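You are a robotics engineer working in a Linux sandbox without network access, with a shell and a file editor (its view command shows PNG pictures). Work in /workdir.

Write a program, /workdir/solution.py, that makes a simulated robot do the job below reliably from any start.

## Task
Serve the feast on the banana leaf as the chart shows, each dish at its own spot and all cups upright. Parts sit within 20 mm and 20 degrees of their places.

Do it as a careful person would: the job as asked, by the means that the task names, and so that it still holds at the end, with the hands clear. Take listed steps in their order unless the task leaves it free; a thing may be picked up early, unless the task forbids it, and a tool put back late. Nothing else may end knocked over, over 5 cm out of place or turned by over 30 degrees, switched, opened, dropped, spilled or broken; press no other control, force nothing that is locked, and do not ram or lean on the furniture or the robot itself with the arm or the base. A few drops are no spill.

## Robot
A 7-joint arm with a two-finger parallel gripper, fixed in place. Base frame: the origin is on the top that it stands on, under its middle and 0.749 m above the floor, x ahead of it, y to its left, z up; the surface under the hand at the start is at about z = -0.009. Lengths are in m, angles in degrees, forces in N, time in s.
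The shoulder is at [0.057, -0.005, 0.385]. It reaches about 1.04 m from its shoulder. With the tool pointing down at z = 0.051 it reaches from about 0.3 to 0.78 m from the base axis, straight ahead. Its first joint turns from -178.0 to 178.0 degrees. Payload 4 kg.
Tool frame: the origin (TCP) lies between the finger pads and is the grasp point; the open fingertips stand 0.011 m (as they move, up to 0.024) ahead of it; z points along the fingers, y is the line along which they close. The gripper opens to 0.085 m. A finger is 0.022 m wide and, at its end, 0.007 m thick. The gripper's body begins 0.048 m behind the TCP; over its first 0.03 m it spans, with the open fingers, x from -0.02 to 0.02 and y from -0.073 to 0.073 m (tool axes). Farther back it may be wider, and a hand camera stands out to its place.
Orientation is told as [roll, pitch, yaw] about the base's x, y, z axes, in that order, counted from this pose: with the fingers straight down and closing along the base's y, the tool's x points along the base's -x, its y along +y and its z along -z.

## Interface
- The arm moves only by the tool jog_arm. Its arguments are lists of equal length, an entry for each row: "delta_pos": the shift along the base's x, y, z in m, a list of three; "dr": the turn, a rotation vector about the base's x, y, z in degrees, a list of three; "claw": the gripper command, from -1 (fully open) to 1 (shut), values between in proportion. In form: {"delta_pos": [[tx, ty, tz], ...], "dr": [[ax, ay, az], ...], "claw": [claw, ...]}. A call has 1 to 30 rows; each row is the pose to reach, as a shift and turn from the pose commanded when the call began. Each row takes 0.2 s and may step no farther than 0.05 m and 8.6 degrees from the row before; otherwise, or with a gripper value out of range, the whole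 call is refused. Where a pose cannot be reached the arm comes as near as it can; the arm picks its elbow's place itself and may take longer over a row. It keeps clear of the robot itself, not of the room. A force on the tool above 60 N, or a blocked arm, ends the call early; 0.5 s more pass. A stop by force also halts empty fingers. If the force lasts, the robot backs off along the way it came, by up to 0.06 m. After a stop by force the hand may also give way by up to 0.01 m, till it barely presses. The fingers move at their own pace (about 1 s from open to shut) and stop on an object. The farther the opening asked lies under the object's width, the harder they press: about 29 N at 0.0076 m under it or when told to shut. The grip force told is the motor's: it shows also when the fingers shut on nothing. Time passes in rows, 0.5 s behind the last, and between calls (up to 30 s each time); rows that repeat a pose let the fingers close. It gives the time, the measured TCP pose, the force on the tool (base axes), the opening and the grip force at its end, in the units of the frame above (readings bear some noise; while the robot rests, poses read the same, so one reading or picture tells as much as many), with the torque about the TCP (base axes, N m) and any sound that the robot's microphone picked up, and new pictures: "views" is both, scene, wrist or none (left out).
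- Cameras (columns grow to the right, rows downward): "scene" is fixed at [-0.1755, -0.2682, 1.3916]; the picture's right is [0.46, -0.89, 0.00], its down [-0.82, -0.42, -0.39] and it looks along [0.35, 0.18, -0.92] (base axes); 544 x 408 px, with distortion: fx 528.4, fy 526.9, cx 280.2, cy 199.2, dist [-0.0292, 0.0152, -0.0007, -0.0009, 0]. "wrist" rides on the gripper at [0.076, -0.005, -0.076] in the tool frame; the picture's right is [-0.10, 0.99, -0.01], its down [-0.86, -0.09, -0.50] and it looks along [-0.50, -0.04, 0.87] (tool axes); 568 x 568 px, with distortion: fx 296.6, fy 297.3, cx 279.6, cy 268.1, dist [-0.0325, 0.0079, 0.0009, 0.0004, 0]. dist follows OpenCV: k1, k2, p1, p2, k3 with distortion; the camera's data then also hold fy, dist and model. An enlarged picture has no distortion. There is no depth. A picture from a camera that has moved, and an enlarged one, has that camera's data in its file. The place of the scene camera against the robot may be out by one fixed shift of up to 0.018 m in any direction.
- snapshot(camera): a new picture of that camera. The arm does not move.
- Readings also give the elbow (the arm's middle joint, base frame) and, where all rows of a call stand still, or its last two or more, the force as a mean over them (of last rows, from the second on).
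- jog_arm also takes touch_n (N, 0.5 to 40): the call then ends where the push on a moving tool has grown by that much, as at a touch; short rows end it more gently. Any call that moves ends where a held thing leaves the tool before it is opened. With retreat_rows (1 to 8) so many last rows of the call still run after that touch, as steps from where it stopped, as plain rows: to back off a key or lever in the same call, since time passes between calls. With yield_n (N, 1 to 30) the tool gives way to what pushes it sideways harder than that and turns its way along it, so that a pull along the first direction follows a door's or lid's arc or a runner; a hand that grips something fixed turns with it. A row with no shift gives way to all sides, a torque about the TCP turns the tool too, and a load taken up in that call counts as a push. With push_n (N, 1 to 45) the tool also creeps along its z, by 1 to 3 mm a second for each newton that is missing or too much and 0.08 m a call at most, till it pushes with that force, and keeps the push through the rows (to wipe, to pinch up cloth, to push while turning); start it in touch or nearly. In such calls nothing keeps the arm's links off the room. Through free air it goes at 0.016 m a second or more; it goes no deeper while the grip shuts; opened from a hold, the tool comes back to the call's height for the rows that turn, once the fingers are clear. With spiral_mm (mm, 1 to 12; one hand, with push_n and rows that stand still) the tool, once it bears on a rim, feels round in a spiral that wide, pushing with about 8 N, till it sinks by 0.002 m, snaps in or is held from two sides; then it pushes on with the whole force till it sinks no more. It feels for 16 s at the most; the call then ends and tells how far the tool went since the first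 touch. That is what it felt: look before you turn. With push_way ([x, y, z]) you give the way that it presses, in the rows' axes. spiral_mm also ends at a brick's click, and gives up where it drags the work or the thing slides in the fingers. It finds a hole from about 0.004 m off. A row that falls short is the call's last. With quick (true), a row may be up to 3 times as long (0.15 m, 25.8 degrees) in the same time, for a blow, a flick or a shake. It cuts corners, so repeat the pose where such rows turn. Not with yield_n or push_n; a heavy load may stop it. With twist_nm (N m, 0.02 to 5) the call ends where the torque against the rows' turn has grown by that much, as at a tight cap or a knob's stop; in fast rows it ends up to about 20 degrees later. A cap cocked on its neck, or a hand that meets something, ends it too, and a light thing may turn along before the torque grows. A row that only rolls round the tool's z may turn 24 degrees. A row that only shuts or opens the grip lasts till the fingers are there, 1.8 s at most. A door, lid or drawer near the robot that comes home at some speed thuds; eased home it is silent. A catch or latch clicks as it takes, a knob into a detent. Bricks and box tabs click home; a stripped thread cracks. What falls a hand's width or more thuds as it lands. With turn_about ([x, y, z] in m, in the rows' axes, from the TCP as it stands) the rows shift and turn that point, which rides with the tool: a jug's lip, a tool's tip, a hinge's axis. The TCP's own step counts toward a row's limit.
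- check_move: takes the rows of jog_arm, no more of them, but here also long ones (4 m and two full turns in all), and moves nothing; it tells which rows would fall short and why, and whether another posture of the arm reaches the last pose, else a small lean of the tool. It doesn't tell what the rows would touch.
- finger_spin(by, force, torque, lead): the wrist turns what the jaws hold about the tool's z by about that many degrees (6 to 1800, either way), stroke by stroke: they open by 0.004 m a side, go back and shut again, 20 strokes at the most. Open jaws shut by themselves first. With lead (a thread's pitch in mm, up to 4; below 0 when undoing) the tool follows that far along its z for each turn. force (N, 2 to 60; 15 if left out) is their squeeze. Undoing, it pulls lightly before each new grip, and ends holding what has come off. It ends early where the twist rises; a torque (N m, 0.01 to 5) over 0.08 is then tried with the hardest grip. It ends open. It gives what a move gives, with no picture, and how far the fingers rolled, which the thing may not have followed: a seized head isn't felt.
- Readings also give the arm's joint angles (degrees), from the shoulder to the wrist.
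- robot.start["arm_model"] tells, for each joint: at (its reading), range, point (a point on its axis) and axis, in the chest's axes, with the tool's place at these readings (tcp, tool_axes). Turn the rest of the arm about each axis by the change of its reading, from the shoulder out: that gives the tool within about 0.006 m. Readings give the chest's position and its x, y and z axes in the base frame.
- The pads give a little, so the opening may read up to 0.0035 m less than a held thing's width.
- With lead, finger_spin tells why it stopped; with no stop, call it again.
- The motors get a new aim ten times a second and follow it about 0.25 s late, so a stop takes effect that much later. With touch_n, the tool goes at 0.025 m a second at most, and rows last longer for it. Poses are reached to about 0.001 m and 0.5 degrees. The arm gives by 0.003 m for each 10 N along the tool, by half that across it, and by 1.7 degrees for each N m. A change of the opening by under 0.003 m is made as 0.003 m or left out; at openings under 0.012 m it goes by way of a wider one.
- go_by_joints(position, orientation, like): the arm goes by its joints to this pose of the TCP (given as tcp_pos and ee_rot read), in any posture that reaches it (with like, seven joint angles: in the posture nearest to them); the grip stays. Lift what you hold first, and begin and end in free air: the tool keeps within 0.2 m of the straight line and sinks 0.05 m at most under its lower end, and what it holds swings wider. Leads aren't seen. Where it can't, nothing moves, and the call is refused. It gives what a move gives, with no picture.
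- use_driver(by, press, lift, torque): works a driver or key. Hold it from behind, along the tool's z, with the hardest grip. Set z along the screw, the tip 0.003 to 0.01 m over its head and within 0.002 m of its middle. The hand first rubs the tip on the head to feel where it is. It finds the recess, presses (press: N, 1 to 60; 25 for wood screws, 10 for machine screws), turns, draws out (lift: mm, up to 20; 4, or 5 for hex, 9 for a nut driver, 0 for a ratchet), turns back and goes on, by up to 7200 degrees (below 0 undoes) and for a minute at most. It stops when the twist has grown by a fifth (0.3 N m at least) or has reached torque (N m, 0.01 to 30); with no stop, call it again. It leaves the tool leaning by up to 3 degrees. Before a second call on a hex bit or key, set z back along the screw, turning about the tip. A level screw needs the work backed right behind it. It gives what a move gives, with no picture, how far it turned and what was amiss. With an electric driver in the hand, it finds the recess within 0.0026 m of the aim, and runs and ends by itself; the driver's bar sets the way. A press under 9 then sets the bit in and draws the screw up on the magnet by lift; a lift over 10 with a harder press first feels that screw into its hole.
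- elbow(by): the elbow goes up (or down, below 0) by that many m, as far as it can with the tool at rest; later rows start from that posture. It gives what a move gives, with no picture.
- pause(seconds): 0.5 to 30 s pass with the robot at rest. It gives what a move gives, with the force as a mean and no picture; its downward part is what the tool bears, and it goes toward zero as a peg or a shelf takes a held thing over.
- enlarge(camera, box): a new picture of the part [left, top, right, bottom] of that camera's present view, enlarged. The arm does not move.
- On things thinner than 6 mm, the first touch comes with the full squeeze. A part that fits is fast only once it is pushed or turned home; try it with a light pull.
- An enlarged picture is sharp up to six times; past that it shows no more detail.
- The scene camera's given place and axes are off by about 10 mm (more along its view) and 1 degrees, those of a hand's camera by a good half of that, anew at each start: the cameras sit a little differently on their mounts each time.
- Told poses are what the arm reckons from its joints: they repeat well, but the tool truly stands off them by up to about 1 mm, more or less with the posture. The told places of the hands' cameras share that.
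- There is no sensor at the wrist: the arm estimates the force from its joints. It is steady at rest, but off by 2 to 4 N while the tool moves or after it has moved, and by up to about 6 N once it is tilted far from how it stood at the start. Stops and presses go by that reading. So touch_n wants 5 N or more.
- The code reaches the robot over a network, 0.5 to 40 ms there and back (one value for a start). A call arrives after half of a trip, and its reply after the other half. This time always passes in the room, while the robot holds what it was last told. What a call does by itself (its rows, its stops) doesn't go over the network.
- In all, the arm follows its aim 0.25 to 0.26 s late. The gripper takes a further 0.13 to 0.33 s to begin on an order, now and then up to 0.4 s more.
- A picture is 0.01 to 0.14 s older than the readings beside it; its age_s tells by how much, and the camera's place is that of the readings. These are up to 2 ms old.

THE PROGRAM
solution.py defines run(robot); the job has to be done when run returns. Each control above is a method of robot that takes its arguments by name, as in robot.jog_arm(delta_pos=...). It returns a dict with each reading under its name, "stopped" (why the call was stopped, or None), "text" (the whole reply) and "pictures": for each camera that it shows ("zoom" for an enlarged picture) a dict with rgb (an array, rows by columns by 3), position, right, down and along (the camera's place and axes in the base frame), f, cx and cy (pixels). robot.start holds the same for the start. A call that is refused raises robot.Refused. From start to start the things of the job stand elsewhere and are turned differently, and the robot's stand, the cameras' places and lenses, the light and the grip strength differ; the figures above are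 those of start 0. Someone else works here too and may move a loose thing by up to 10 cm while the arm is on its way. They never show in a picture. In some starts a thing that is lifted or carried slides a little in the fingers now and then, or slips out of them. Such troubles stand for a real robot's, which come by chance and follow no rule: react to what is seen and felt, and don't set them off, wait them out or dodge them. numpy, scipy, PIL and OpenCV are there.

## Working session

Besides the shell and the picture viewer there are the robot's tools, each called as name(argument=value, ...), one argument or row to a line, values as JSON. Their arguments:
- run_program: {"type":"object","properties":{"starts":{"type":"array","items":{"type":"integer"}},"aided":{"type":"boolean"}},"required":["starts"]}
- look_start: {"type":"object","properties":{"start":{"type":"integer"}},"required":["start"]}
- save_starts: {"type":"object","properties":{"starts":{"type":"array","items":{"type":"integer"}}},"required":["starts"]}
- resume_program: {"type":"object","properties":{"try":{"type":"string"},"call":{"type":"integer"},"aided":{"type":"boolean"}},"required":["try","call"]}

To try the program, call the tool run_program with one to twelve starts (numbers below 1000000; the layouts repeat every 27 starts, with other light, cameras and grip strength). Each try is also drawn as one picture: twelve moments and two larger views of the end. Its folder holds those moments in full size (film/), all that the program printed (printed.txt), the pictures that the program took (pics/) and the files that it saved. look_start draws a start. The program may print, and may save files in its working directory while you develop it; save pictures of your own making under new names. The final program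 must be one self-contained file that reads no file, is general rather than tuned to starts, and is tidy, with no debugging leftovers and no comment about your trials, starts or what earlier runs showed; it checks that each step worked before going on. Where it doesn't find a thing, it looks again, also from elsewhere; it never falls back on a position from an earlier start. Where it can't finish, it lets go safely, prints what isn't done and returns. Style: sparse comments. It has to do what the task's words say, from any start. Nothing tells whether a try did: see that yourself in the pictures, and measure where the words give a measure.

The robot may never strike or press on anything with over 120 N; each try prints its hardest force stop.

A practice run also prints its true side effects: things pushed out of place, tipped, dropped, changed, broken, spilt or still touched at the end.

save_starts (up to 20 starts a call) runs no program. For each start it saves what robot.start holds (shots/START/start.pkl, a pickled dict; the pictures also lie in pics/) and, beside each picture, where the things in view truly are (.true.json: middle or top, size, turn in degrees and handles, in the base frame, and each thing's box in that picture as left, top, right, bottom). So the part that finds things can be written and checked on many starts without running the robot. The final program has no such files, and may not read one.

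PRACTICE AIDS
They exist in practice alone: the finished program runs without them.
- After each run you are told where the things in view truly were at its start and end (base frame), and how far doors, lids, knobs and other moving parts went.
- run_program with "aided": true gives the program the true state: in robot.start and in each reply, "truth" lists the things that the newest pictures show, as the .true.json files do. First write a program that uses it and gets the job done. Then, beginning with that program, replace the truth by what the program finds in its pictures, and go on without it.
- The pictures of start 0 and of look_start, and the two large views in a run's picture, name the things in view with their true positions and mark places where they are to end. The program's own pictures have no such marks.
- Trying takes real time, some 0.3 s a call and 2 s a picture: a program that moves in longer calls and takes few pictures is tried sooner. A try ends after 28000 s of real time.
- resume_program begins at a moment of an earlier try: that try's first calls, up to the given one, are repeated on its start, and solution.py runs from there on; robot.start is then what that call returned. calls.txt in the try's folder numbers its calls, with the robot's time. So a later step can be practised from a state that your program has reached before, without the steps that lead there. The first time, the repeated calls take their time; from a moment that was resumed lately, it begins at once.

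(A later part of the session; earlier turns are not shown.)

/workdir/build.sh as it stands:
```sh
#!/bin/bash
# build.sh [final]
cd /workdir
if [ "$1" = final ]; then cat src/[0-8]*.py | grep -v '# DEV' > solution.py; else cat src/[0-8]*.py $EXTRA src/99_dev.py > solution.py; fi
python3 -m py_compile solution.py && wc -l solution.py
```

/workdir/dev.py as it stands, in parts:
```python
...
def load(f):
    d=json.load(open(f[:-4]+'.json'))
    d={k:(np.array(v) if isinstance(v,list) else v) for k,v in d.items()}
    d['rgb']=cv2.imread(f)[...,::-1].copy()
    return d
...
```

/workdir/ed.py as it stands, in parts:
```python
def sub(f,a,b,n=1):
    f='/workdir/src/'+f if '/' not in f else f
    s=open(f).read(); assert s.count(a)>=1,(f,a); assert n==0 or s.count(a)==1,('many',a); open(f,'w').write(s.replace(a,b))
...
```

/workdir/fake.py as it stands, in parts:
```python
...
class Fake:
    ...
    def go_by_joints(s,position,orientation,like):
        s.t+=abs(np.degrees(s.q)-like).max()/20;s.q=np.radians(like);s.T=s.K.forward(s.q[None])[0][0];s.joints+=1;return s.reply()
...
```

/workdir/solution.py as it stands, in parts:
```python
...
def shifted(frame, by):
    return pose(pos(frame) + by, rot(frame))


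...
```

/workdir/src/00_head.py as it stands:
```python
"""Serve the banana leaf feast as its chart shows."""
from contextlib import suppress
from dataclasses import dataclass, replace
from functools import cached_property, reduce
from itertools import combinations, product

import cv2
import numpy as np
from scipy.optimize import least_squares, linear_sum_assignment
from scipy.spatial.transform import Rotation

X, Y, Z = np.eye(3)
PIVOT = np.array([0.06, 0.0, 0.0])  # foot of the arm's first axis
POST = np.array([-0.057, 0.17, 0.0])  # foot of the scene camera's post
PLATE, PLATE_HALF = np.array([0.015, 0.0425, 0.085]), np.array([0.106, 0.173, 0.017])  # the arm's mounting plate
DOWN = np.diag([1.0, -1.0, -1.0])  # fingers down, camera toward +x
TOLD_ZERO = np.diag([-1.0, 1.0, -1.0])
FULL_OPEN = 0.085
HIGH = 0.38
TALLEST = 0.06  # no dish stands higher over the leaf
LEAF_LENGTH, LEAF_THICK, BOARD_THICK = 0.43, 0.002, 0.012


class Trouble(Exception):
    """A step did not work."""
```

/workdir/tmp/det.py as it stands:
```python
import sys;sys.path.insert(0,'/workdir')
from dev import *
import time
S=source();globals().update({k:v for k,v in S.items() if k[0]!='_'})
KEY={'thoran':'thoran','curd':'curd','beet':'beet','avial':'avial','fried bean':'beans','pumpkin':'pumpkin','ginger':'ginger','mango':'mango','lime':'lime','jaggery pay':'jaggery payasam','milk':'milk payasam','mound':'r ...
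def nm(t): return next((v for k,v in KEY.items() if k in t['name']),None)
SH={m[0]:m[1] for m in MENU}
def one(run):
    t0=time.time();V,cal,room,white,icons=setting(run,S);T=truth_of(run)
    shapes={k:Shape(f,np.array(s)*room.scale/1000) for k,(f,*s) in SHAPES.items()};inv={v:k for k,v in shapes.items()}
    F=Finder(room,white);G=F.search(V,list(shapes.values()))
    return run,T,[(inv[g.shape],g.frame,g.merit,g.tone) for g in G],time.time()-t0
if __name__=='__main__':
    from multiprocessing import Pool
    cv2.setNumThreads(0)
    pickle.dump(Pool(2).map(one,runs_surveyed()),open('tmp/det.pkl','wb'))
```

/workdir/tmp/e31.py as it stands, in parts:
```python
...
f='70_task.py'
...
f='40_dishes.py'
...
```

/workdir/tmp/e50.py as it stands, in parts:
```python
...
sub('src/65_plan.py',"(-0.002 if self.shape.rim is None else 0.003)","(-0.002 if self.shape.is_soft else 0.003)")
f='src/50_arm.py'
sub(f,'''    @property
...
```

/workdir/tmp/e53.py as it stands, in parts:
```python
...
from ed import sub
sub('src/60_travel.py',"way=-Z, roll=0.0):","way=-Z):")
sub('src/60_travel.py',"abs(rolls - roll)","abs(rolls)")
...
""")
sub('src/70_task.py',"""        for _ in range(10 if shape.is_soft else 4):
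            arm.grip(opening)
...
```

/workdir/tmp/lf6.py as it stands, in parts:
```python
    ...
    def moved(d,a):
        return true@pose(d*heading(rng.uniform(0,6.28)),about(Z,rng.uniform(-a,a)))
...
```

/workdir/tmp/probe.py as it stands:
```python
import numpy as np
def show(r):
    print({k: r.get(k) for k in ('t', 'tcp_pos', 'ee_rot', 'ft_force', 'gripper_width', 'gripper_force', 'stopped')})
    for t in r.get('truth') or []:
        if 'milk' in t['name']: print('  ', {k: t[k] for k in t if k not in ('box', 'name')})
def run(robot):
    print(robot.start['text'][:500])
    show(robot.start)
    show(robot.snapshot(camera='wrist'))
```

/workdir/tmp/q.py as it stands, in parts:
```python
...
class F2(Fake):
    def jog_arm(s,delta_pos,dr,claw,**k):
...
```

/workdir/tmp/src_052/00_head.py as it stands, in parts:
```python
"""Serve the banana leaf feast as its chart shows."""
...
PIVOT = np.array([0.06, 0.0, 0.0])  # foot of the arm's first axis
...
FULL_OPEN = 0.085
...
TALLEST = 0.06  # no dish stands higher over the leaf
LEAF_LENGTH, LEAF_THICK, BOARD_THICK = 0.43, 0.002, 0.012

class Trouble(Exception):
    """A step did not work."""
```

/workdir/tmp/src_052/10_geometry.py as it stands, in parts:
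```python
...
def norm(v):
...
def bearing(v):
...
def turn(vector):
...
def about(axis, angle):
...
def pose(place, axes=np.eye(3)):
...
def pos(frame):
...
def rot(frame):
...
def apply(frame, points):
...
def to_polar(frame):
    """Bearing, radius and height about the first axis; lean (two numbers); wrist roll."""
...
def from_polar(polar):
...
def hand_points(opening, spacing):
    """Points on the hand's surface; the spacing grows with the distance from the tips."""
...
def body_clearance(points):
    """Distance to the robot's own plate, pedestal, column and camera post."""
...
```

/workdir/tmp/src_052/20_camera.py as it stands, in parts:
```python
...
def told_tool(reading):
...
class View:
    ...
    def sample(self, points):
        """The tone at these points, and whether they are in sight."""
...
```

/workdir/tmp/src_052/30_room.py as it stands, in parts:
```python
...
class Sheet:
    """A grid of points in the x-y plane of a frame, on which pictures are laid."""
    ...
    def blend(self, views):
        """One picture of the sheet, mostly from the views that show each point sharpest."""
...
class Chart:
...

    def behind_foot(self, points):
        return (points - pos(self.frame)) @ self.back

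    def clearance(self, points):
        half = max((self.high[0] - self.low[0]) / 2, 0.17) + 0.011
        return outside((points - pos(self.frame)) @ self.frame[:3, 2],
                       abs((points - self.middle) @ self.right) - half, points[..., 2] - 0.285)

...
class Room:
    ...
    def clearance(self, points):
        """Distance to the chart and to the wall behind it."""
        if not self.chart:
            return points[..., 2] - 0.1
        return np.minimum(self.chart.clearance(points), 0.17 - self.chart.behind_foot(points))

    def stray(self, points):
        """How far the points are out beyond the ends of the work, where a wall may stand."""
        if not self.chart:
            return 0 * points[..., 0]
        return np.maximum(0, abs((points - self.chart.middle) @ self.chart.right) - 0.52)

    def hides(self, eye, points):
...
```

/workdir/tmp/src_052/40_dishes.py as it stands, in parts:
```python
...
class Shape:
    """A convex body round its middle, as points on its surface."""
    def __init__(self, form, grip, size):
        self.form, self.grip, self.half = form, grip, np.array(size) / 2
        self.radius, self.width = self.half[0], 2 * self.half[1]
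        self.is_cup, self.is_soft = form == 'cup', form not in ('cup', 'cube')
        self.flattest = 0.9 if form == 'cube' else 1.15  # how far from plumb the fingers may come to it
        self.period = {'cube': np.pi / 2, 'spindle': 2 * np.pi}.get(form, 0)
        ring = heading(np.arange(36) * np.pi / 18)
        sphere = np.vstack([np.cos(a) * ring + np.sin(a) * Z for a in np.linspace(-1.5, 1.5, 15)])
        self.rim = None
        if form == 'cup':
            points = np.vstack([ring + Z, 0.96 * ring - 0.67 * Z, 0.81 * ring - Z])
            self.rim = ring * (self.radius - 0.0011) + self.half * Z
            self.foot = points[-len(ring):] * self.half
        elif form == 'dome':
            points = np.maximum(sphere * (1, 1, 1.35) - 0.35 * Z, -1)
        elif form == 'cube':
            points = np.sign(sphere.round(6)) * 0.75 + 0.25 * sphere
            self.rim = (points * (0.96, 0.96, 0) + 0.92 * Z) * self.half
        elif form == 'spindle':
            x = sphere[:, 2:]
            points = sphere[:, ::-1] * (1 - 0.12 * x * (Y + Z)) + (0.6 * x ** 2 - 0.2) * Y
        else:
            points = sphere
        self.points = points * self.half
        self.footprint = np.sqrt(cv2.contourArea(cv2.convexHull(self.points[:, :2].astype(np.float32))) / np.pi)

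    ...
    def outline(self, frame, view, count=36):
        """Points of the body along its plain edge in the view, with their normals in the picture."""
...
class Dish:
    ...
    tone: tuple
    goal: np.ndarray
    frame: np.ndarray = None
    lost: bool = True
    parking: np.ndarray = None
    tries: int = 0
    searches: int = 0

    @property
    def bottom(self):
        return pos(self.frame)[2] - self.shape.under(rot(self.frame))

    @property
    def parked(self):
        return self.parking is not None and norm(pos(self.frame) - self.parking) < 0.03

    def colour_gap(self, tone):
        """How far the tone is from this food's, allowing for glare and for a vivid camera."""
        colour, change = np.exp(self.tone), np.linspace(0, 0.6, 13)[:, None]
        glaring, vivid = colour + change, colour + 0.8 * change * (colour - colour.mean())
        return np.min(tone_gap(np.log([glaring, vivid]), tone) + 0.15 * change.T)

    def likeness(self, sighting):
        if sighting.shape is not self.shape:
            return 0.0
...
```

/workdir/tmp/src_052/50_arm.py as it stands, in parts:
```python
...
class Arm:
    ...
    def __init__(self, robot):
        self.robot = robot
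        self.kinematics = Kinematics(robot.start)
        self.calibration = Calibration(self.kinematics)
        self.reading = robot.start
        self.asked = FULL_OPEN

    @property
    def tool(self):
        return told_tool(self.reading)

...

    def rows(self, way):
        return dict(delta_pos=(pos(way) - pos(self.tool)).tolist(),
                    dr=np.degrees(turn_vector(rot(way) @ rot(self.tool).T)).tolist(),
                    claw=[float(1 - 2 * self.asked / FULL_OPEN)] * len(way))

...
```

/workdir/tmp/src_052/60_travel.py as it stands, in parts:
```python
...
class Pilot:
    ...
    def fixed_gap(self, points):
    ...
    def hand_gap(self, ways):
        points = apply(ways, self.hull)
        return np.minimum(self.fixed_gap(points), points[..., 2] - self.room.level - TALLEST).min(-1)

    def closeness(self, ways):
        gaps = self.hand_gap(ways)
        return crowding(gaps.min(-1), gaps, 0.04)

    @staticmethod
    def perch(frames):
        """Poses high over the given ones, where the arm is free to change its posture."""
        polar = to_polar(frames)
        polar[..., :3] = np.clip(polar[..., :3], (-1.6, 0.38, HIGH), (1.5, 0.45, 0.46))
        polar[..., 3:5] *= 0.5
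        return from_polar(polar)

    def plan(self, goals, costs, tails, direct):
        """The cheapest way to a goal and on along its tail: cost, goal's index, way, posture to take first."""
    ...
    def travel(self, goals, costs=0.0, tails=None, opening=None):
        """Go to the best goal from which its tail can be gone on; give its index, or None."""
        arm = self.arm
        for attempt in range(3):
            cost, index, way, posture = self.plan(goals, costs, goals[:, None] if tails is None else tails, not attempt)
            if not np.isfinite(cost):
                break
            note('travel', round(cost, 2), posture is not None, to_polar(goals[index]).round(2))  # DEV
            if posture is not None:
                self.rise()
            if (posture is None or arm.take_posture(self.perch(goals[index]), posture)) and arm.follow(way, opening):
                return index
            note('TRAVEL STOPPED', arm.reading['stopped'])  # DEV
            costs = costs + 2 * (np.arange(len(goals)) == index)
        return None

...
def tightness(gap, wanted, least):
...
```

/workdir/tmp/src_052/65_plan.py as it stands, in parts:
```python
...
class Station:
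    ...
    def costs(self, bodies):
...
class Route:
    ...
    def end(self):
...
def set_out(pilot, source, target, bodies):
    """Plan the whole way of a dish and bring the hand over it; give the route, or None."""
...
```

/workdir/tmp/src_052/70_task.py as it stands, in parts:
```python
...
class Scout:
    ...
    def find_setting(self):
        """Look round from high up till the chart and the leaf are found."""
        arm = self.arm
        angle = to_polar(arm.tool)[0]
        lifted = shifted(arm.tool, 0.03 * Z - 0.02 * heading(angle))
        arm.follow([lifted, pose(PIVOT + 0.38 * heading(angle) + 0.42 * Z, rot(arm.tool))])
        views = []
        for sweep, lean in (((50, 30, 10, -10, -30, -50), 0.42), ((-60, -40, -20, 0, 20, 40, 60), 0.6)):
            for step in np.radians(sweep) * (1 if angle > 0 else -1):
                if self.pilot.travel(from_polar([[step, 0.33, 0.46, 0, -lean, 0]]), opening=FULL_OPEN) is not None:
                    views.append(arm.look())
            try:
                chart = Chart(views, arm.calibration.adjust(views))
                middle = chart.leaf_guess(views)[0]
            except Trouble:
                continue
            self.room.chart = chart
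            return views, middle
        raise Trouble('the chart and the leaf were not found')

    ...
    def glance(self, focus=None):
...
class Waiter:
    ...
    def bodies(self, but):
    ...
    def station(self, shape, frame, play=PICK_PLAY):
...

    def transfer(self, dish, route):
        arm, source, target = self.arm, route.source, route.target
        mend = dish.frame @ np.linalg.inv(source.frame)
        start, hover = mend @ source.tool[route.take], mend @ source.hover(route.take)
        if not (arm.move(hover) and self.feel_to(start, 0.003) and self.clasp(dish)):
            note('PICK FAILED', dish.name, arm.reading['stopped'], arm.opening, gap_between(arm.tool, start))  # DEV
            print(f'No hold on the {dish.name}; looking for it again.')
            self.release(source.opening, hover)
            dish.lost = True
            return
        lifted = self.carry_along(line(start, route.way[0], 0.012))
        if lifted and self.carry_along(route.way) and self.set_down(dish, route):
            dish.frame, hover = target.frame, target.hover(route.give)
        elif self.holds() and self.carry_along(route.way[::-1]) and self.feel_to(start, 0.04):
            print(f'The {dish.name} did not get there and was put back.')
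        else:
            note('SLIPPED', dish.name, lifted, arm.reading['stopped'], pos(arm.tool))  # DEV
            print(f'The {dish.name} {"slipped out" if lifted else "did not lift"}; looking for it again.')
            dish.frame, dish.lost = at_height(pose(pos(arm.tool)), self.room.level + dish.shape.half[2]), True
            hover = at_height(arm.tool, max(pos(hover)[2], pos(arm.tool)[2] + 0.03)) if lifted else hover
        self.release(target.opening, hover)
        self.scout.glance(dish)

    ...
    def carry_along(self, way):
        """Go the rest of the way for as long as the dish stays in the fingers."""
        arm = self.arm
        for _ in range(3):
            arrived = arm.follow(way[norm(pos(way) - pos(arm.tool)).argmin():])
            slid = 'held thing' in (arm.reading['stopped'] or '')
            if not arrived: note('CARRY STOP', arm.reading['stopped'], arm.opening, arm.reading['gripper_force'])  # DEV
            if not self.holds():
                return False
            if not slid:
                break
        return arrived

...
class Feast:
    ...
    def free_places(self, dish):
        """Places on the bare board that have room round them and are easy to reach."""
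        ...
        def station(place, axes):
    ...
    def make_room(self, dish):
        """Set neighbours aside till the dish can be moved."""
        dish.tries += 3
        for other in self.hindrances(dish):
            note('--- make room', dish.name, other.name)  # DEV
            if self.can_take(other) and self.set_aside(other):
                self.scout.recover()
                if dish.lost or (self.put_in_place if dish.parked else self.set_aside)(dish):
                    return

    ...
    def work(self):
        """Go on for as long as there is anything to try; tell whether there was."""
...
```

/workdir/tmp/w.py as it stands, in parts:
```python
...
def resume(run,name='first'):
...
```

```bash
cd /workdir/tmp; cat > wl.py <<'E'
from w import *
def allruns():
    return [f.split('/')[-2] for f in sorted(glob.glob('/workdir/runs/0[2-9]*/first.pkl')) if len(glob.glob(f[:-9]+'pics/*wrist.png'))>15 and f.split('/')[-2]>'026']
def get(r):
    run,room,D,F,vs=resume(r);E=pickle.load(open(run+'/first.pkl','rb'))
    return room,vs(1,E['call'])[:18]
E
cat > wl1.py <<'E'
from wl import *
d={int(r.split('start')[1])%27:r for r in allruns()};T=[];print(len(allruns()),sorted(set(range(27))-set(d)))
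for k in sorted(d):
    room,V=get(d[k])
    sh=Sheet(room.board@pose(-(LEAF_THICK+BOARD_THICK)*Z),(-0.9,-0.3),(0.9,0.42),0.005)
    im=np.clip(np.exp(sh.blend(V))-12,0,255).astype(np.uint8)[::-1,:,::-1].copy()
    for u in (-.7,-.6,-.5,.5,.6,.7): im[-8:,int((u+.9)/.005)]=(0,0,255);im[:8,int((u+.9)/.005)]=(0,0,255)
    cv2.putText(im,str(k),(170,20),0,0.6,(0,0,255),2);T.append(im)
T+=[0*T[0]]*(-len(T)%4)
cv2.imwrite('e1.png',np.vstack([np.hstack(T[i:i+4]) for i in range(0,len(T),4)]))
E
time python3 wl1.py
```

```text
125 [0]
real	0m13.613s
user	0m10.495s
sys	0m0.670s
```

View /workdir/tmp/e1.png

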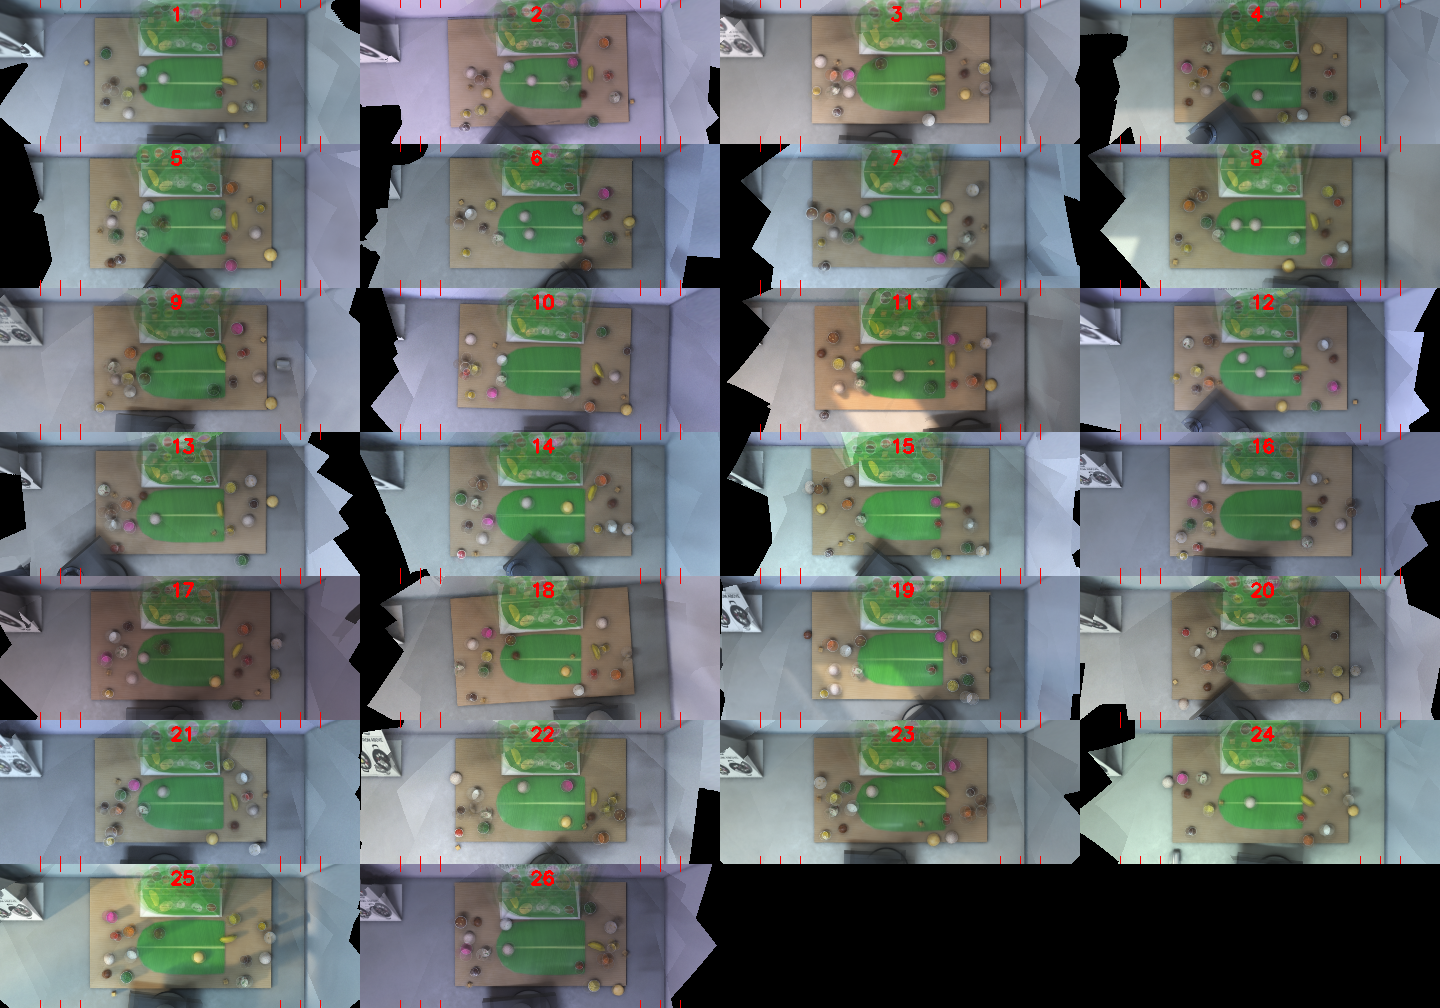

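```bash
cd /workdir/tmp; cat > wl2.py <<'E'
from wl import *
hull=hand_points(FULL_OPEN,0.015)
def one(r):
    room,V=get(r);ch=room.chart
    F=pose(ch.middle*(1,1,0)+(room.level-0.014)*Z,np.c_[ch.right,ch.back,Z])
    sh=Sheet(F,(0.52,-0.36),(0.75,0.1),0.002);tot=0;n=0
    for v in V:
        t,s=v.sample(sh.points);s=s[:,2:]&s[:,:-2];tot=tot+(t[:,2:]-t[:,:-2])*s[...,None];n=n+s
    g=norm(np.median(tot/np.maximum(n,1)[...,None],0));e=0.522+0.002*g.argmax()
    L=pickle.load(open('/workdir/runs/'+r+'/log.pkl','rb'));U=[];prev=L[0][2]
    for k,(n,kw,x) in enumerate(L):
        if 'tcp_pos' not in x: continue
        W=told_tool(x)[None]
        if n=='jog_arm': T=told_tool(prev);W=pose(pos(T)+kw['delta_pos'],turn(np.radians(kw['dr']))@rot(T))
        u=(apply(W,hull)-ch.middle)@ch.right;U.append((u.min(),u.max(),k));prev=x
    U=np.array(U)
    return r,e,g.max(),room.scale,U[:,0].min(),U[:,1].max(),U[U[:,1].argmax(),2]
from multiprocessing import Pool
cv2.setNumThreads(0)
R=Pool(2).map(one,allruns());A=np.array([r[1:] for r in R])
for k,n in enumerate('edge strength scale umin umax'.split()): print(n,np.percentile(A[:,k],[0,2,10,50,90,98,100]))
print(np.corrcoef(A[:,0],A[:,2])[0,1])
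for r in sorted(R,key=lambda r:-r[5])[:8]: print(r[0],np.round(r[1:],3))
E
time python3 wl2.py; grep -n -E "clearance\(|stray\(|fixed_gap" ../src/*.py | grep -v -E "def |find_stray" | cut -c8-150
```

```text
edge [0.616 0.618 0.618 0.622 0.636 0.638 0.638]
strength [0.0948 0.1018 0.1123 0.1692 0.3361 0.4403 0.5539]
scale [0.9272 0.9316 0.941  0.9954 1.0426 1.077  1.0782]
umin [-0.6119 -0.5767 -0.5507 -0.4879 -0.4492 -0.4448 -0.4435]
umax [0.4394 0.4555 0.4644 0.5183 0.5851 0.6199 0.6284]
0.10044766353916605
034_start281 [ 0.62   0.554  1.023 -0.463  0.628 12.   ]
026_start227 [ 0.638  0.346  1.027 -0.456  0.627 12.   ]
026_start225 [ 0.626  0.122  1.036 -0.488  0.627 44.   ]
030_start225 [ 0.624  0.119  1.036 -0.514  0.612 51.   ]
034_start279 [  0.624   0.111   1.037  -0.464   0.612 260.   ]
038_start306 [  0.638   0.123   1.039  -0.463   0.61  408.   ]
049_start360 [  0.636   0.101   1.035  -0.526   0.606 481.   ]
041_start359 [ 0.622  0.405  1.043 -0.5    0.6   13.   ]
10_geometry.py:181:                   post_clearance(points)], 0)
30_room.py:266:        return np.minimum(self.chart.clearance(points), 0.17 - self.chart.behind_foot(points))
30_room.py:276:        return np.minimum(self.chart.clearance(ray), body_clearance(ray)).min(0) < 0
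40_dishes.py:370:            free = ((room.off_board(places) < 0.25) & (room.clearance(places) > 0.7 * shape.half[1])
40_dishes.py:393:                if min(self.room.clearance(apply(best.frame, shape.points)).min(),
40_dishes.py:405:        ground = min(self.room.ground_clearance(points).min(), self.room.clearance(points).min())
50_arm.py:68:            gap = np.minimum(post_clearance(upper).min(0) - 0.01,
50_arm.py:69:                             np.minimum(body_clearance(lower), room.clearance(lower)).min(0)) - 0.048
50_arm.py:73:                    + 3 * np.maximum(0, swivel - 0.35) + 20 * room.stray(lower).max(0))
60_travel.py:16:        return np.minimum(self.room.clearance(points), body_clearance(points))
60_travel.py:20:        return np.minimum(self.fixed_gap(points), points[..., 2] - self.room.level - TALLEST).min(-1)
65_plan.py:71:        gaps = np.array([(room.ground_clearance(points[:, low] + lift * Z) + slack[low]).min(1) for lift in lifts])
65_plan.py:87:            gap = np.minimum(pilot.fixed_gap(apply(tools, self.hull)).min((1, 2)),
65_plan.py:88:                             body_clearance(apply(carriers[:, 1:], self.load)).min((1, 2)))
65_plan.py:208:        fixed = pilot.fixed_gap(points).min(-1)
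70_task.py:325:                      + [self.scout.pilot.fixed_gap(places + 0.08 * Z) - 0.06, 0.03 - room.off_board(places)], 0)
real	0m33.396s
user	0m53.006s
sys	0m4.707s
```

```bash
cd /workdir/tmp; cat > wl3.py <<'E'
from wl import *
hull=hand_points(FULL_OPEN,0.015)
d={int(r.split('start')[1])%27:r for r in allruns()};d[0]='025_start216'
for k in sorted(d):
    run,room,D,F,vs=resume(d[k]);ch=room.chart;L=pickle.load(open(run+'/log.pkl','rb'));T=told_tool(L[0][2])
    um=lambda W:((apply(W,hull)-ch.middle)@ch.right).max()
    ends=apply(room.leaf,np.c_[room.outline,0*room.outline[:,0]]);b=np.degrees(bearing(ends-PIVOT))
    print(k,'start %.0f r %.2f chart %.0f leaf %.0f..%.0f right %.0f base u %.2f'%(np.degrees(to_polar(T)[0]),to_polar(T)[1],np.degrees(bearing(ch.middle-PIVOT)),b.min(),b.max(),np.degrees(bearing(ch.right)),(PIVOT-ch.middle)@ch.right),[round(float(um(from_polar([[np.radians(s),.33,.46,0,-l,0]]))),2) for s,l in ((-30,.42),(-50,.42),(-60,.6))])
E
python3 wl3.py
```

```text
0 start 23 r 0.51 chart -5 leaf -56..31 right -87 base u -0.07 [0.17, 0.25, 0.27]
1 start 21 r 0.46 chart 6 leaf -41..46 right -89 base u 0.04 [0.28, 0.36, 0.38]
2 start 17 r 0.49 chart 35 leaf -12..66 right -50 base u -0.05 [0.33, 0.35, 0.33]
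3 start -20 r 0.49 chart -7 leaf -60..30 right -87 base u -0.09 [0.15, 0.24, 0.25]
4 start -1 r 0.48 chart 45 leaf -5..80 right -38 base u -0.06 [0.33, 0.33, 0.29]
5 start -9 r 0.47 chart 44 leaf -5..86 right -52 base u 0.06 [0.43, 0.45, 0.43]
6 start -67 r 0.41 chart -29 leaf -77..15 right -129 base u 0.09 [0.12, 0.23, 0.28]
7 start -49 r 0.50 chart -21 leaf -44..17 right -141 base u 0.29 [0.26, 0.36, 0.41]
8 start 43 r 0.39 chart 33 leaf 11..72 right -85 base u 0.26 [0.52, 0.6, 0.61]
9 start 54 r 0.47 chart -4 leaf -59..36 right -85 base u -0.07 [0.18, 0.26, 0.27]
10 start 63 r 0.41 chart 9 leaf -26..50 right -93 base u 0.10 [0.32, 0.4, 0.43]
11 start 70 r 0.42 chart 30 leaf 11..65 right -95 base u 0.34 [0.54, 0.63, 0.65]
12 start -23 r 0.49 chart 33 leaf -15..64 right -45 base u -0.11 [0.28, 0.28, 0.26]
13 start -63 r 0.41 chart 15 leaf -24..30 right -41 base u -0.33 [0.06, 0.07, 0.03]
14 start 7 r 0.46 chart 53 leaf 0..98 right -44 base u 0.07 [0.45, 0.46, 0.43]
15 start -3 r 0.54 chart 39 leaf -8..76 right -51 base u 0.00 [0.37, 0.39, 0.37]
16 start 30 r 0.49 chart -6 leaf -59..29 right -85 base u -0.09 [0.16, 0.24, 0.25]
17 start 15 r 0.47 chart -4 leaf -58..36 right -90 base u -0.04 [0.19, 0.28, 0.3]
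18 start 64 r 0.43 chart 27 leaf 7..65 right -89 base u 0.24 [0.48, 0.56, 0.58]
19 start 9 r 0.50 chart -30 leaf -79..13 right -129 base u 0.08 [0.11, 0.21, 0.26]
20 start 41 r 0.50 chart 40 leaf -7..72 right -41 base u -0.08 [0.31, 0.31, 0.28]
21 start 24 r 0.36 chart -8 leaf -58..27 right -89 base u -0.08 [0.15, 0.24, 0.26]
22 start -20 r 0.47 chart -40 leaf -90..-0 right -131 base u 0.01 [0.03, 0.13, 0.19]
23 start 32 r 0.41 chart -6 leaf -61..36 right -87 base u -0.07 [0.17, 0.26, 0.27]
24 start -23 r 0.49 chart 15 leaf -28..55 right -84 base u 0.08 [0.34, 0.42, 0.43]
25 start 2 r 0.48 chart -1 leaf -56..41 right -84 base u -0.06 [0.2, 0.28, 0.29]
26 start -30 r 0.53 chart -12 leaf -69..31 right -95 base u -0.06 [0.15, 0.23, 0.26]
```

```bash
cd /workdir; grep -h -E "TRAVEL STOPPED|CARRY STOP" runs/0*/dev.txt | sed -E 's/^\[[0-9 s]*\] //; s/[0-9.-]+/N/g' | cut -c1-190 | sort | uniq -c | sort -rn | head -12; grep -c "TRAVEL STOPPED" runs/0[3-5]*/dev.txt | grep -v ":0" | tr '\n' ' '; sed -n 362,410p src/40_dishes.py; cp tmp/probe.py solution.py
```

```text
     24 CARRY STOP stopped in row N: the held thing left the tool; the commanded pose is now the measured one N N
     19 TRAVEL STOPPED None
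      6 TRAVEL STOPPED t: N
runs/030_start221/dev.txt:4 runs/034_start272/dev.txt:6 runs/034_start278/dev.txt:1 runs/034_start284/dev.txt:3 runs/038_start278/dev.txt:1 runs/038_start299/dev.txt:2 runs/041_start359/dev.txt:2                 cells, normals = round_hull(flat, 48, flat)
                kernel = np.zeros((2 * size + 1, 2 * size + 1, 2), np.float32)
                np.add.at(kernel, tuple((cells.T[::-1] + size).round().astype(int)), doubled(normals) / 48)
                merits.append(cv2.matchTemplate(padded, kernel, cv2.TM_CCORR))
            merit = np.max(merits, 0)
            peaks = (merit == cv2.dilate(merit, disc(8))) & (merit > 0.14) & seen
            places = view.eye + (sheet.points[peaks] - view.eye) / zoom
            frames = pose(places, postures[np.argmax([each[peaks] for each in merits], 0)])
            free = ((room.off_board(places) < 0.25) & (room.clearance(places) > 0.7 * shape.half[1])
                    & ~room.hides(view.eye, places))
            yield from (Sighting(shape, *row) for row in zip(frames[free], merit[peaks][free], tone[peaks][free]))

    def leads(self, wanted, views, tilts):
        self.blot(views, wholly=False)
        return best_first(hint for view in views if wanted for hint in self.hints(view, shapes_of(wanted), tilts))

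    def search(self, wanted, views, tilts=UPRIGHT):
        """Bodies that rest on the ground and may be the wanted dishes."""
        taken, sightings, tried = self.known, [], []
        for hint in self.leads(wanted, views, tilts):
            shape, place = hint.shape, pos(hint.frame)
            if tilts is UPRIGHT and min(dish.colour_gap(hint.tone) for dish in wanted if dish.shape is shape) > 0.3:
                continue
            earlier = [norm(pos(other.frame) - place) for other in tried if other.shape is shape]
            if len(earlier) > 40 or min(earlier, default=1) < 0.005 or any(spacing(t, hint) < -0.008 for t in taken):
                continue
            tried.append(hint)
            if chosen := self.best_views(views, place):
                ways = about(Z, np.array([0, np.pi] if tilts is LYING or shape.form == 'spindle' else [0]))
                best = best_first(self.examine_resting(shape, guess, chosen) for way in ways
                                  for guess in self.resting(shape, place, way @ rot(hint.frame)))[0]
                if min(self.room.clearance(apply(best.frame, shape.points)).min(),
                       *(spacing(dish, best) for dish in self.known), 0) < -0.006:
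                    continue
                sightings.append(best)
                if len(chosen) > 2 and max(dish.likeness(best) for dish in wanted) > 0.87:
                    taken.append(best)
        return best_first(sightings)

    def can_rest(self, body):
        """Tell whether the body touches the ground or a dish, and sinks into nothing."""
        points = apply(body.frame, np.vstack([body.shape.points, 0.5 * body.shape.points]))
        gaps = {dish: dish.shape.distance(dish.frame, points).min() for dish in self.dishes if dish.frame is not None}
        ground = min(self.room.ground_clearance(points).min(), self.room.clearance(points).min())
        return (min(ground, *gaps.values(), 1) < 0.004 and ground > -0.005
                and all(gaps[dish] > -0.7 * dish.shape.half.min() for dish in self.known))

    def scrutinize(self, shape, place, views):
        """Bodies of this shape close to the place, at any tilt and at any height."""
```

resume_program(
  try="053_start857",
  call=389,
)

```text
start 857: the program ran to its end; ended at 941 s after 1 calls; force stops 2, the hardest at 67 N; side effects: none; picture: runs/057_start857/film.png
truly, at the start (base frame, m): thoran cup middle [0.224, 0.432, 0.024], turned 170.0 degrees; curd relish cup middle [0.115, 0.418, 0.024], turned 0.0 degrees; beetroot relish cup middle [0.638, 0.14, 0.024], turned 58.0 degrees; avial cup middle [0.569, -0.126, 0.024], turned -108.0 degrees; fried bean cup middle [0.393, -0.066, 0.024], turned 97.0 degrees; pumpkin curry cup middle [0.1, 0.327, 0.024], turned -119.0 degrees; ginger pickle cup middle [0.678, 0.024, 0.021], turned 67.0 degrees; mango pickle cup middle [0.128, 0.528, 0.021], turned -11.0 degrees; lime pickle cup middle [0.501, -0.06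, 0.021], turned 48.0 degrees; jaggery payasam tumbler middle [0.164, 0.293, 0.038], turned -79.0 degrees; milk payasam tumbler middle [0.627, -0.179, 0.024], turned 148.0 degrees; red rice mound middle [-0.112, 0.268, 0.021], turned -163.0 degrees; red rice mound middle [0.349, 0.226, 0.029], turned 58.0 degrees; small pappadam middle [0.485, -0.214, 0.018], turned -16.0 degrees; rice fritter middle [0.034, 0.254, 0.023], turned -68.0 degrees; jaggery banana chunk middle [-0.073, 0.375, 0.018], turned -93.0 degrees
truly, at the end (base frame, m): thoran cup middle [0.455, 0.178, 0.025], turned 140.0 degrees; curd relish cup middle [0.363, 0.259, 0.025], turned -43.0 degrees; beetroot relish cup middle [0.409, 0.218, 0.025], turned 76.0 degrees; avial cup middle [0.503, 0.136, 0.025], turned -72.0 degrees; fried bean cup middle [0.415, 0.131, 0.025], turned 75.0 degrees; pumpkin curry cup middle [0.461, 0.089, 0.025], turned 156.0 degrees; ginger pickle cup middle [0.267, 0.317, 0.023], turned 128.0 degrees; mango pickle cup middle [0.318, 0.297, 0.023], turned -46.0 degrees; lime pickle cup middle [0.283, 0.256, 0.023], turned 117.0 degrees; jaggery payasam tumbler middle [0.393, 0.012, 0.038], turned -140.0 degrees; milk payasam tumbler middle [0.657, -0.372, 0.019], turned -56.0 degrees; red rice mound middle [0.26, 0.159, 0.029], turned 86.0 degrees; red rice mound middle [0.309, 0.117, 0.029], turned 46.0 degrees; small pappadam middle [0.2, 0.189, 0.02], turned 56.0 degrees; rice fritter middle [0.341, 0.188, 0.025], turned -112.0 degrees; jaggery banana chunk middle [0.214, 0.311, 0.02], turned -129.0 degrees
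t: 941.5
tcp_pos: [0.6232, -0.3619, 0.1385]
ee_rot: [2.8, 58.1, -143.2]
ft_force: [1.0, 4.4, 0.5]
ft_torque: [-0.23, 0.16, -0.25]
gripper_width: 0.0668
gripper_force: 0.7
joint angles: [-54.2, 69.9, 3.8, 66.5, -70.2, 69.2, 134.1]
elbow: [0.2871, -0.324, 0.5288]
joints allow a turn about the tool's z of: [310.0, -110.0]
chest position: [-0.0001, 0.0002, 0.3849]
chest axes: [[1.0, 0.0, 0.0], [0.0, 1.0, 0.0], [0.0, 0.0, 1.0]]
stops so far: 2, the hardest at 67 N
stopped in row 10: the force on the 
{'t': 941.5, 'tcp_pos': [0.6232, -0.3619, 0.1385], 'ee_rot': [2.8, 58.1, -143.2], 'ft_force': [1.0, 4.4, 0.5], 'gripper_width': 0.0668, 'gripper_force': 0.7, 'stopped': 'stopped in row 10: the force on the tool passed its limit at 67 N (the readings are from after the stop); the commanded pose is now the measured one'}
{'t': None, 'tcp_pos': None, 'ee_rot': None, 'ft_force': None, 'gripper_width': None, 'gripper_force': None, 'stopped': None}
```

```bash
cd /workdir; cp tmp/final_052.py solution.py; grep -A18 "TRAVEL STOPPED t:" runs/0*/dev.txt | grep -i -E "stopped|short|block" | grep -v "TRAVEL STOPPED" | cut -c1-260 | head -7; cat ed.py
python3 - <<'E'
from ed import sub
sub('src/00_head.py',"LEAF_LENGTH,","FREE_LEFT, FREE_RIGHT, FREE_BEHIND = 0.66, 0.63, 0.17  # how far from the chart the arm may go\nLEAF_LENGTH,")
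sub('src/30_room.py','''        """Distance to the chart and to the wall behind it."""''','''        """Distance to the chart and to the walls round it."""''')
sub('src/30_room.py','''        return np.minimum(self.chart.clearance(points), 0.17 - self.chart.behind_foot(points))
''','''        aside, behind = self.chart.aside(points), self.chart.behind_foot(points)
        return np.min([self.chart.clearance(points), FREE_LEFT + aside, FREE_RIGHT - aside, FREE_BEHIND - behind], 0)
''')
sub('src/30_room.py','''        """How far the points are out beyond the ends of the work, where a wall may stand."""
        if not self.chart:
            return 0 * points[..., 0]
        return np.maximum(0, abs((points - self.chart.middle) @ self.chart.right) - 0.52)
''','''        """The vectors by which the points lie out beyond the ends of the work."""
        if not self.chart:
            return 0 * points
        aside = self.chart.aside(points)[..., None]
        return (aside - np.clip(aside, -0.52, 0.52)) * self.chart.right
''')
sub('src/30_room.py','''    def behind_foot(self, points):''','''    def aside(self, points):
        return (points - self.middle) @ self.right

    def behind_foot(self, points):''')
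sub('src/30_room.py','abs((points - self.middle) @ self.right) - half','abs(self.aside(points)) - half')
sub('src/50_arm.py','20 * room.stray(lower).max(0)','20 * norm(room.stray(lower)).max(0)')
sub('src/60_travel.py','''    @staticmethod
    def perch(frames):''','''    def perch(self, frames):''')
sub('src/60_travel.py','''        return from_polar(polar)
''','''        perches = from_polar(polar)
        stray = self.room.stray(apply(perches, self.hull))
        return shifted(perches, -stray.max(-2, initial=0) - stray.min(-2, initial=0))
''')
sub('src/70_task.py','''        for sweep, lean in (((50, 30, 10, -10, -30, -50), 0.42), ((-60, -40, -20, 0, 20, 40, 60), 0.6)):
            for step in np.radians(sweep) * (1 if angle > 0 else -1):
''','''        near, far = np.radians(50), 0.3 * abs(angle) - np.radians(50)  # the work is likelier on the hand's side
        for sweep, lean in ((np.linspace(near, far, 6), 0.42), (1.2 * np.linspace(far, near, 7), 0.6)):
            for step in sweep * (1 if angle > 0 else -1):
''')
E
grep -n "self.reading = " src/50_arm.py
```

```text
def sub(f,a,b,n=1):
    f='/workdir/src/'+f if '/' not in f else f
    s=open(f).read(); assert s.count(a)>=1,(f,a); assert n==0 or s.count(a)==1,('many',a); open(f,'w').write(s.replace(a,b))
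def between(f,a,b,new):
    f='/workdir/src/'+f; s=open(f).read(); i=s.index(a); j=s.index(b,i) if b else len(s); open(f,'w').write(s[:i]+new+s[j:])
86:        self.reading = robot.start
116:            self.reading = self.robot.jog_arm(**self.rows(part), **options)
141:            self.reading = self.robot.go_by_joints(position=pos(goal).tolist(), orientation=told.tolist(),
148:        self.reading = self.robot.jog_arm(**self.rows(self.tool[None]), views='wrist')
```

```bash
cd /workdir; f=$(grep -l "TRAVEL STOPPED t:" runs/0*/dev.txt); echo $f; grep -h -A16 "TRAVEL STOPPED t:" $f | grep -v -E "^(tcp|ee_|ft_|grip|joint|elbow|chest|mean|--)" | cut -c1-260 | head -14; grep -h -B1 -A2 "TRAVEL STOPPED" runs/034_start272/dev.txt runs/041_start359/dev.txt | cut -c1-100 | head -24
```

```text
runs/025_start221/dev.txt runs/027_start231/dev.txt
[100 233s] TRAVEL STOPPED t: 226.8
[100 233s] travel 1.3 True [ 1.91  0.42  0.11  0.17 -0.2   0.71]
[102 234s] TRAVEL STOPPED t: 227.8
[102 234s] travel 1.3 True [ 1.91  0.42  0.11  0.17 -0.2   0.71]
[104 235s] TRAVEL STOPPED t: 229.5
[104 235s] travel 1.15 False [ 1.91  0.42  0.11  0.25 -0.09 -1.91]
[105 239s] route 0.91 best 0.43 tilt 15 z 0.086 gaps [0.0074] [0.0228]
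[121 264s] travel 0.57 False [ 0.11  0.4   0.11  0.   -0.   -2.5 ]
[122 267s] route 0.41 best 0.31 tilt 0 z 0.056 gaps [0.0096] [0.0096]
[139 294s] end cpu 26.880296268
[15 18s] TRAVEL STOPPED t: 20.4
[15 18s] travel 0.6 True [ 1.4   0.53  0.31 -0.01 -0.18  0.01]
[17 18s] TRAVEL STOPPED t: 21.3
[17 18s] travel 0.6 True [ 1.4   0.53  0.31 -0.01 -0.18  0.01]
[118 495s] travel 1.64 True [ 1.9   0.34  0.11  0.14 -0.11 -1.64]
[120 502s] TRAVEL STOPPED None
[120 502s] travel 1.69 True [ 1.9   0.34  0.11  0.14 -0.11 -1.64]
[122 502s] TRAVEL STOPPED None
[122 502s] travel 1.96 True [ 1.9   0.34  0.11  0.14 -0.11  1.5 ]
[124 503s] TRAVEL STOPPED None
[124 510s] travel 1.46 True [ 1.9   0.34  0.11  0.14 -0.11 -1.64]
[126 514s] TRAVEL STOPPED None
[126 515s] travel 1.48 True [ 1.9   0.34  0.11  0.14 -0.11 -1.64]
[128 515s] TRAVEL STOPPED None
[128 515s] travel 1.5 True [ 1.9   0.34  0.11  0.14 -0.11 -1.64]
[130 516s] TRAVEL STOPPED None
[130 524s] travel 1.59 False [ 1.91  0.35  0.11  0.12  0.02 -1.12]
[132 536s] route 1.22 best 0.34 tilt 15 z 0.056 gaps [0.0303] [0.0284]
--
[34 57s] travel 0.6 True [ 1.45  0.62  0.33  0.05 -0.09 -0.02]
[36 58s] TRAVEL STOPPED None
[36 58s] travel 1.04 True [ 1.54  0.66  0.33 -0.04 -0.09 -0.97]
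[38 58s] TRAVEL STOPPED None
[38 58s] travel 1.05 True [ 1.35  0.64  0.33  0.1  -0.01  0.96]
[42 63s] travel 0.1 False [ 1.12  0.71  0.33  0.05 -0.09 -0.01]
```

```bash
cd /workdir; python3 - <<'E'
from ed import sub
sub('50_arm.py','''        self.asked = FULL_OPEN

    @property
    def tool''','''        self.asked = FULL_OPEN
        self.knocks = 0

    @property
    def tool''')
sub('50_arm.py','''    def rows(self, way):''','''    @property
    def slid(self):
        return 'held thing' in (self.reading['stopped'] or '')

    def record(self, reading, feeling=False):
        self.reading = reading
        self.knocks += bool(reading['stopped']) and not (feeling or self.slid)

    def rows(self, way):''')
sub('50_arm.py','''            self.reading = self.robot.jog_arm(**self.rows(part), **options)
''','''            self.record(self.robot.jog_arm(**self.rows(part), **options), 'touch_n' in options)
''')
sub('50_arm.py','''            self.reading = self.robot.go_by_joints(position=pos(goal).tolist(), orientation=told.tolist(),
                                                   like=np.degrees(angles).tolist())
''','''            self.record(self.robot.go_by_joints(position=pos(goal).tolist(), orientation=told.tolist(),
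                                                like=np.degrees(angles).tolist()))
''')
sub('60_travel.py','''        for attempt in range(3):
''','''        for attempt in range(3):
            if arm.knocks > 1:
                raise Trouble('the arm has run into something more than once')
''')
sub('70_task.py','''            slid = 'held thing' in (arm.reading['stopped'] or '')
''','''            slid = arm.slid
''')
sub('70_task.py','''{"slipped out" if lifted else "did not lift"};''','''slipped out {"on the way" if lifted else "at the lift"};''')
E
rm -rf tmp/src_wall; cp -r src tmp/src_wall
python3 - <<'E'
from ed import sub
sub('40_dishes.py',"form not in ('cup', 'cube')","form not in ('cup', 'cube', 'drum')")
sub('40_dishes.py',"{'cube': np.pi / 2, 'spindle': 2 * np.pi}","{'cube': np.pi / 2, 'drum': np.pi, 'spindle': 2 * np.pi}")
sub('40_dishes.py','''        elif form == 'dome':
''','''        elif form == 'drum':
            points = np.vstack([ring + Z, ring - Z])[:, [0, 2, 1]]
        elif form == 'dome':
''')
sub('40_dishes.py','''    def colour_gap(self, tone):''','''    def as_drum(self):
        """This lying cup as a body that is gripped from end to end."""
        return replace(self, shape=Shape('drum', self.shape.grip, 2 * self.shape.half[[0, 2, 1]]),
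                       frame=pose(pos(self.frame), about(Z, bearing(self.frame[:3, 2]) - np.pi / 2)))

    def colour_gap(self, tone):''')
sub('65_plan.py','''            gap = np.minimum(pilot.fixed_gap(apply(tools, self.hull)).min((1, 2)),
                             body_clearance(apply(carriers[:, 1:], self.load)).min((1, 2)))
            costs.append(tightness(gap, 0.016, 0.003) + 0.2 * slant)
''','''            hand, load = apply(tools, self.hull), apply(carriers, self.load)
            gaps = pilot.fixed_gap(hand), body_clearance(load[:, 1:]), pilot.room.clearance(load[:, 2:])
            costs.append(tightness(np.min([gap.min((1, 2)) for gap in gaps], 0), 0.016, 0.003) + 0.2 * slant)
''')
sub('70_task.py','''    def transfer(self, dish, route):''','''    def pull_out(self, cup, places):
        """Take a lying cup by its rim and foot, and lay it at one of the places; tell whether there was a way."""
        drum = cup.as_drum()
        source = self.station(drum.shape, drum.frame)
        frames = (pose(place + (cup.shape.radius - LEAF_THICK) * Z, rot(drum.frame)) for place in places)
        routes = (set_out(self.pilot, source, self.station(drum.shape, frame), self.bodies(cup)) for frame in frames)
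        if route := next(filter(None, routes), None):
            cup.tries += 1
            self.scout.glance(cup)
            if not cup.lost:
                drum, cup.lost = cup.as_drum(), True
                self.transfer(drum, route)
                cup.frame = drum.frame @ pose(0 * Z, about(X, -np.pi / 2))
        return route is not None

    def transfer(self, dish, route):''')
sub('70_task.py','''        """Set neighbours aside till the dish can be moved."""
        dish.tries += 3
''','''        """Pull a lying cup out of its corner, or else set neighbours aside till the dish can be moved."""
        dish.tries += 3
        if dish.shape.is_cup and abs(dish.frame[2, 2]) < 0.2 and self.waiter.pull_out(dish, self.free_places(dish)):
            return
''')
E
grep -n -A32 "def update" src/40_dishes.py | cut -c5-; ./build.sh
```

```text
    def update(self, view, focus=None):
        """Check the dishes against a new view: those that have moved count as lost."""
        shown = [dish for dish in self.dishes
                 if not dish.lost and self.in_sight(dish, view, 0.5 if dish is focus else 0.72)]
        for dish in shown:
            dish.lost = not self.confirm(dish, view)
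        near = [dish for dish in self.dishes if (dish.lost or dish not in shown) and dish is not focus
                and dish.frame is not None and norm((pos(dish.frame) - view.eye)[:2]) < view.eye[2] + 0.1]
        self.blot([view], wholly=True)
        for dish in self.identify(near, self.search(near, [view])):
            dish.lost = True


2192 solution.py
```

```bash
cd /workdir; ./build.sh; grep -c "pull_out" solution.py
```

```text
2192 solution.py
2
```

resume_program(
  try="053_start857",
  call=364,
  aided=true,
)

```text
start 857: the program ran to its end; ended at 1515 s after 166 calls; force stops 0; side effects: none; picture: runs/058_start857/film.png
truly, at the start (base frame, m): thoran cup middle [0.224, 0.432, 0.024], turned 170.0 degrees; curd relish cup middle [0.115, 0.418, 0.024], turned 0.0 degrees; beetroot relish cup middle [0.638, 0.14, 0.024], turned 58.0 degrees; avial cup middle [0.569, -0.126, 0.024], turned -108.0 degrees; fried bean cup middle [0.393, -0.066, 0.024], turned 97.0 degrees; pumpkin curry cup middle [0.1, 0.327, 0.024], turned -119.0 degrees; ginger pickle cup middle [0.678, 0.024, 0.021], turned 67.0 degrees; mango pickle cup middle [0.128, 0.528, 0.021], turned -11.0 degrees; lime pickle cup middle [0.501, -0.06, 0.021], turned 48.0 degrees; jaggery payasam tumbler middle [0.164, 0.293, 0.038], turned -79.0 degrees; milk payasam tumbler middle [0.627, -0.179, 0.024], turned 148.0 degrees; red rice mound middle [-0.112, 0.268, 0.021], turned -163.0 degrees; red rice mound middle [0.349, 0.226, 0.029], turned 58.0 degrees; small pappadam middle [0.485, -0.214, 0.018], turned -16.0 degrees; rice fritter middle [0.034, 0.254, 0.023], turned -68.0 degrees; jaggery banana chunk middle [-0.073, 0.375, 0.018], turned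 -93.0 degrees
truly, at the end (base frame, m): thoran cup middle [0.455, 0.178, 0.025], turned 140.0 degrees; curd relish cup middle [0.363, 0.259, 0.025], turned -43.0 degrees; beetroot relish cup middle [0.409, 0.218, 0.025], turned 76.0 degrees; avial cup middle [0.503, 0.136, 0.025], turned -72.0 degrees; fried bean cup middle [0.415, 0.131, 0.025], turned 75.0 degrees; pumpkin curry cup middle [0.461, 0.089, 0.025], turned 156.0 degrees; ginger pickle cup middle [0.267, 0.317, 0.023], turned 128.0 degrees; mango pickle cup middle [0.318, 0.297, 0.023], turned -46.0 degrees; lime pickle cup middle [0.283, 0.256, 0.023], turned 117.0 degrees; jaggery payasam tumbler middle [0.393, 0.012, 0.038], turned -140.0 degrees; milk payasam tumbler middle [0.657, -0.372, 0.019], turned -56.0 degrees; red rice mound middle [0.26, 0.159, 0.029], turned 86.0 degrees; red rice mound middle [0.309, 0.117, 0.029], turned 46.0 degrees; small pappadam middle [0.2, 0.189, 0.02], turned 56.0 degrees; rice fritter middle [0.341, 0.188, 0.025], turned -112.0 degrees; jaggery banana chunk middle [0.214, 0.311, 0.02], turned -129.0 degrees
Not served: milk payasam.
```

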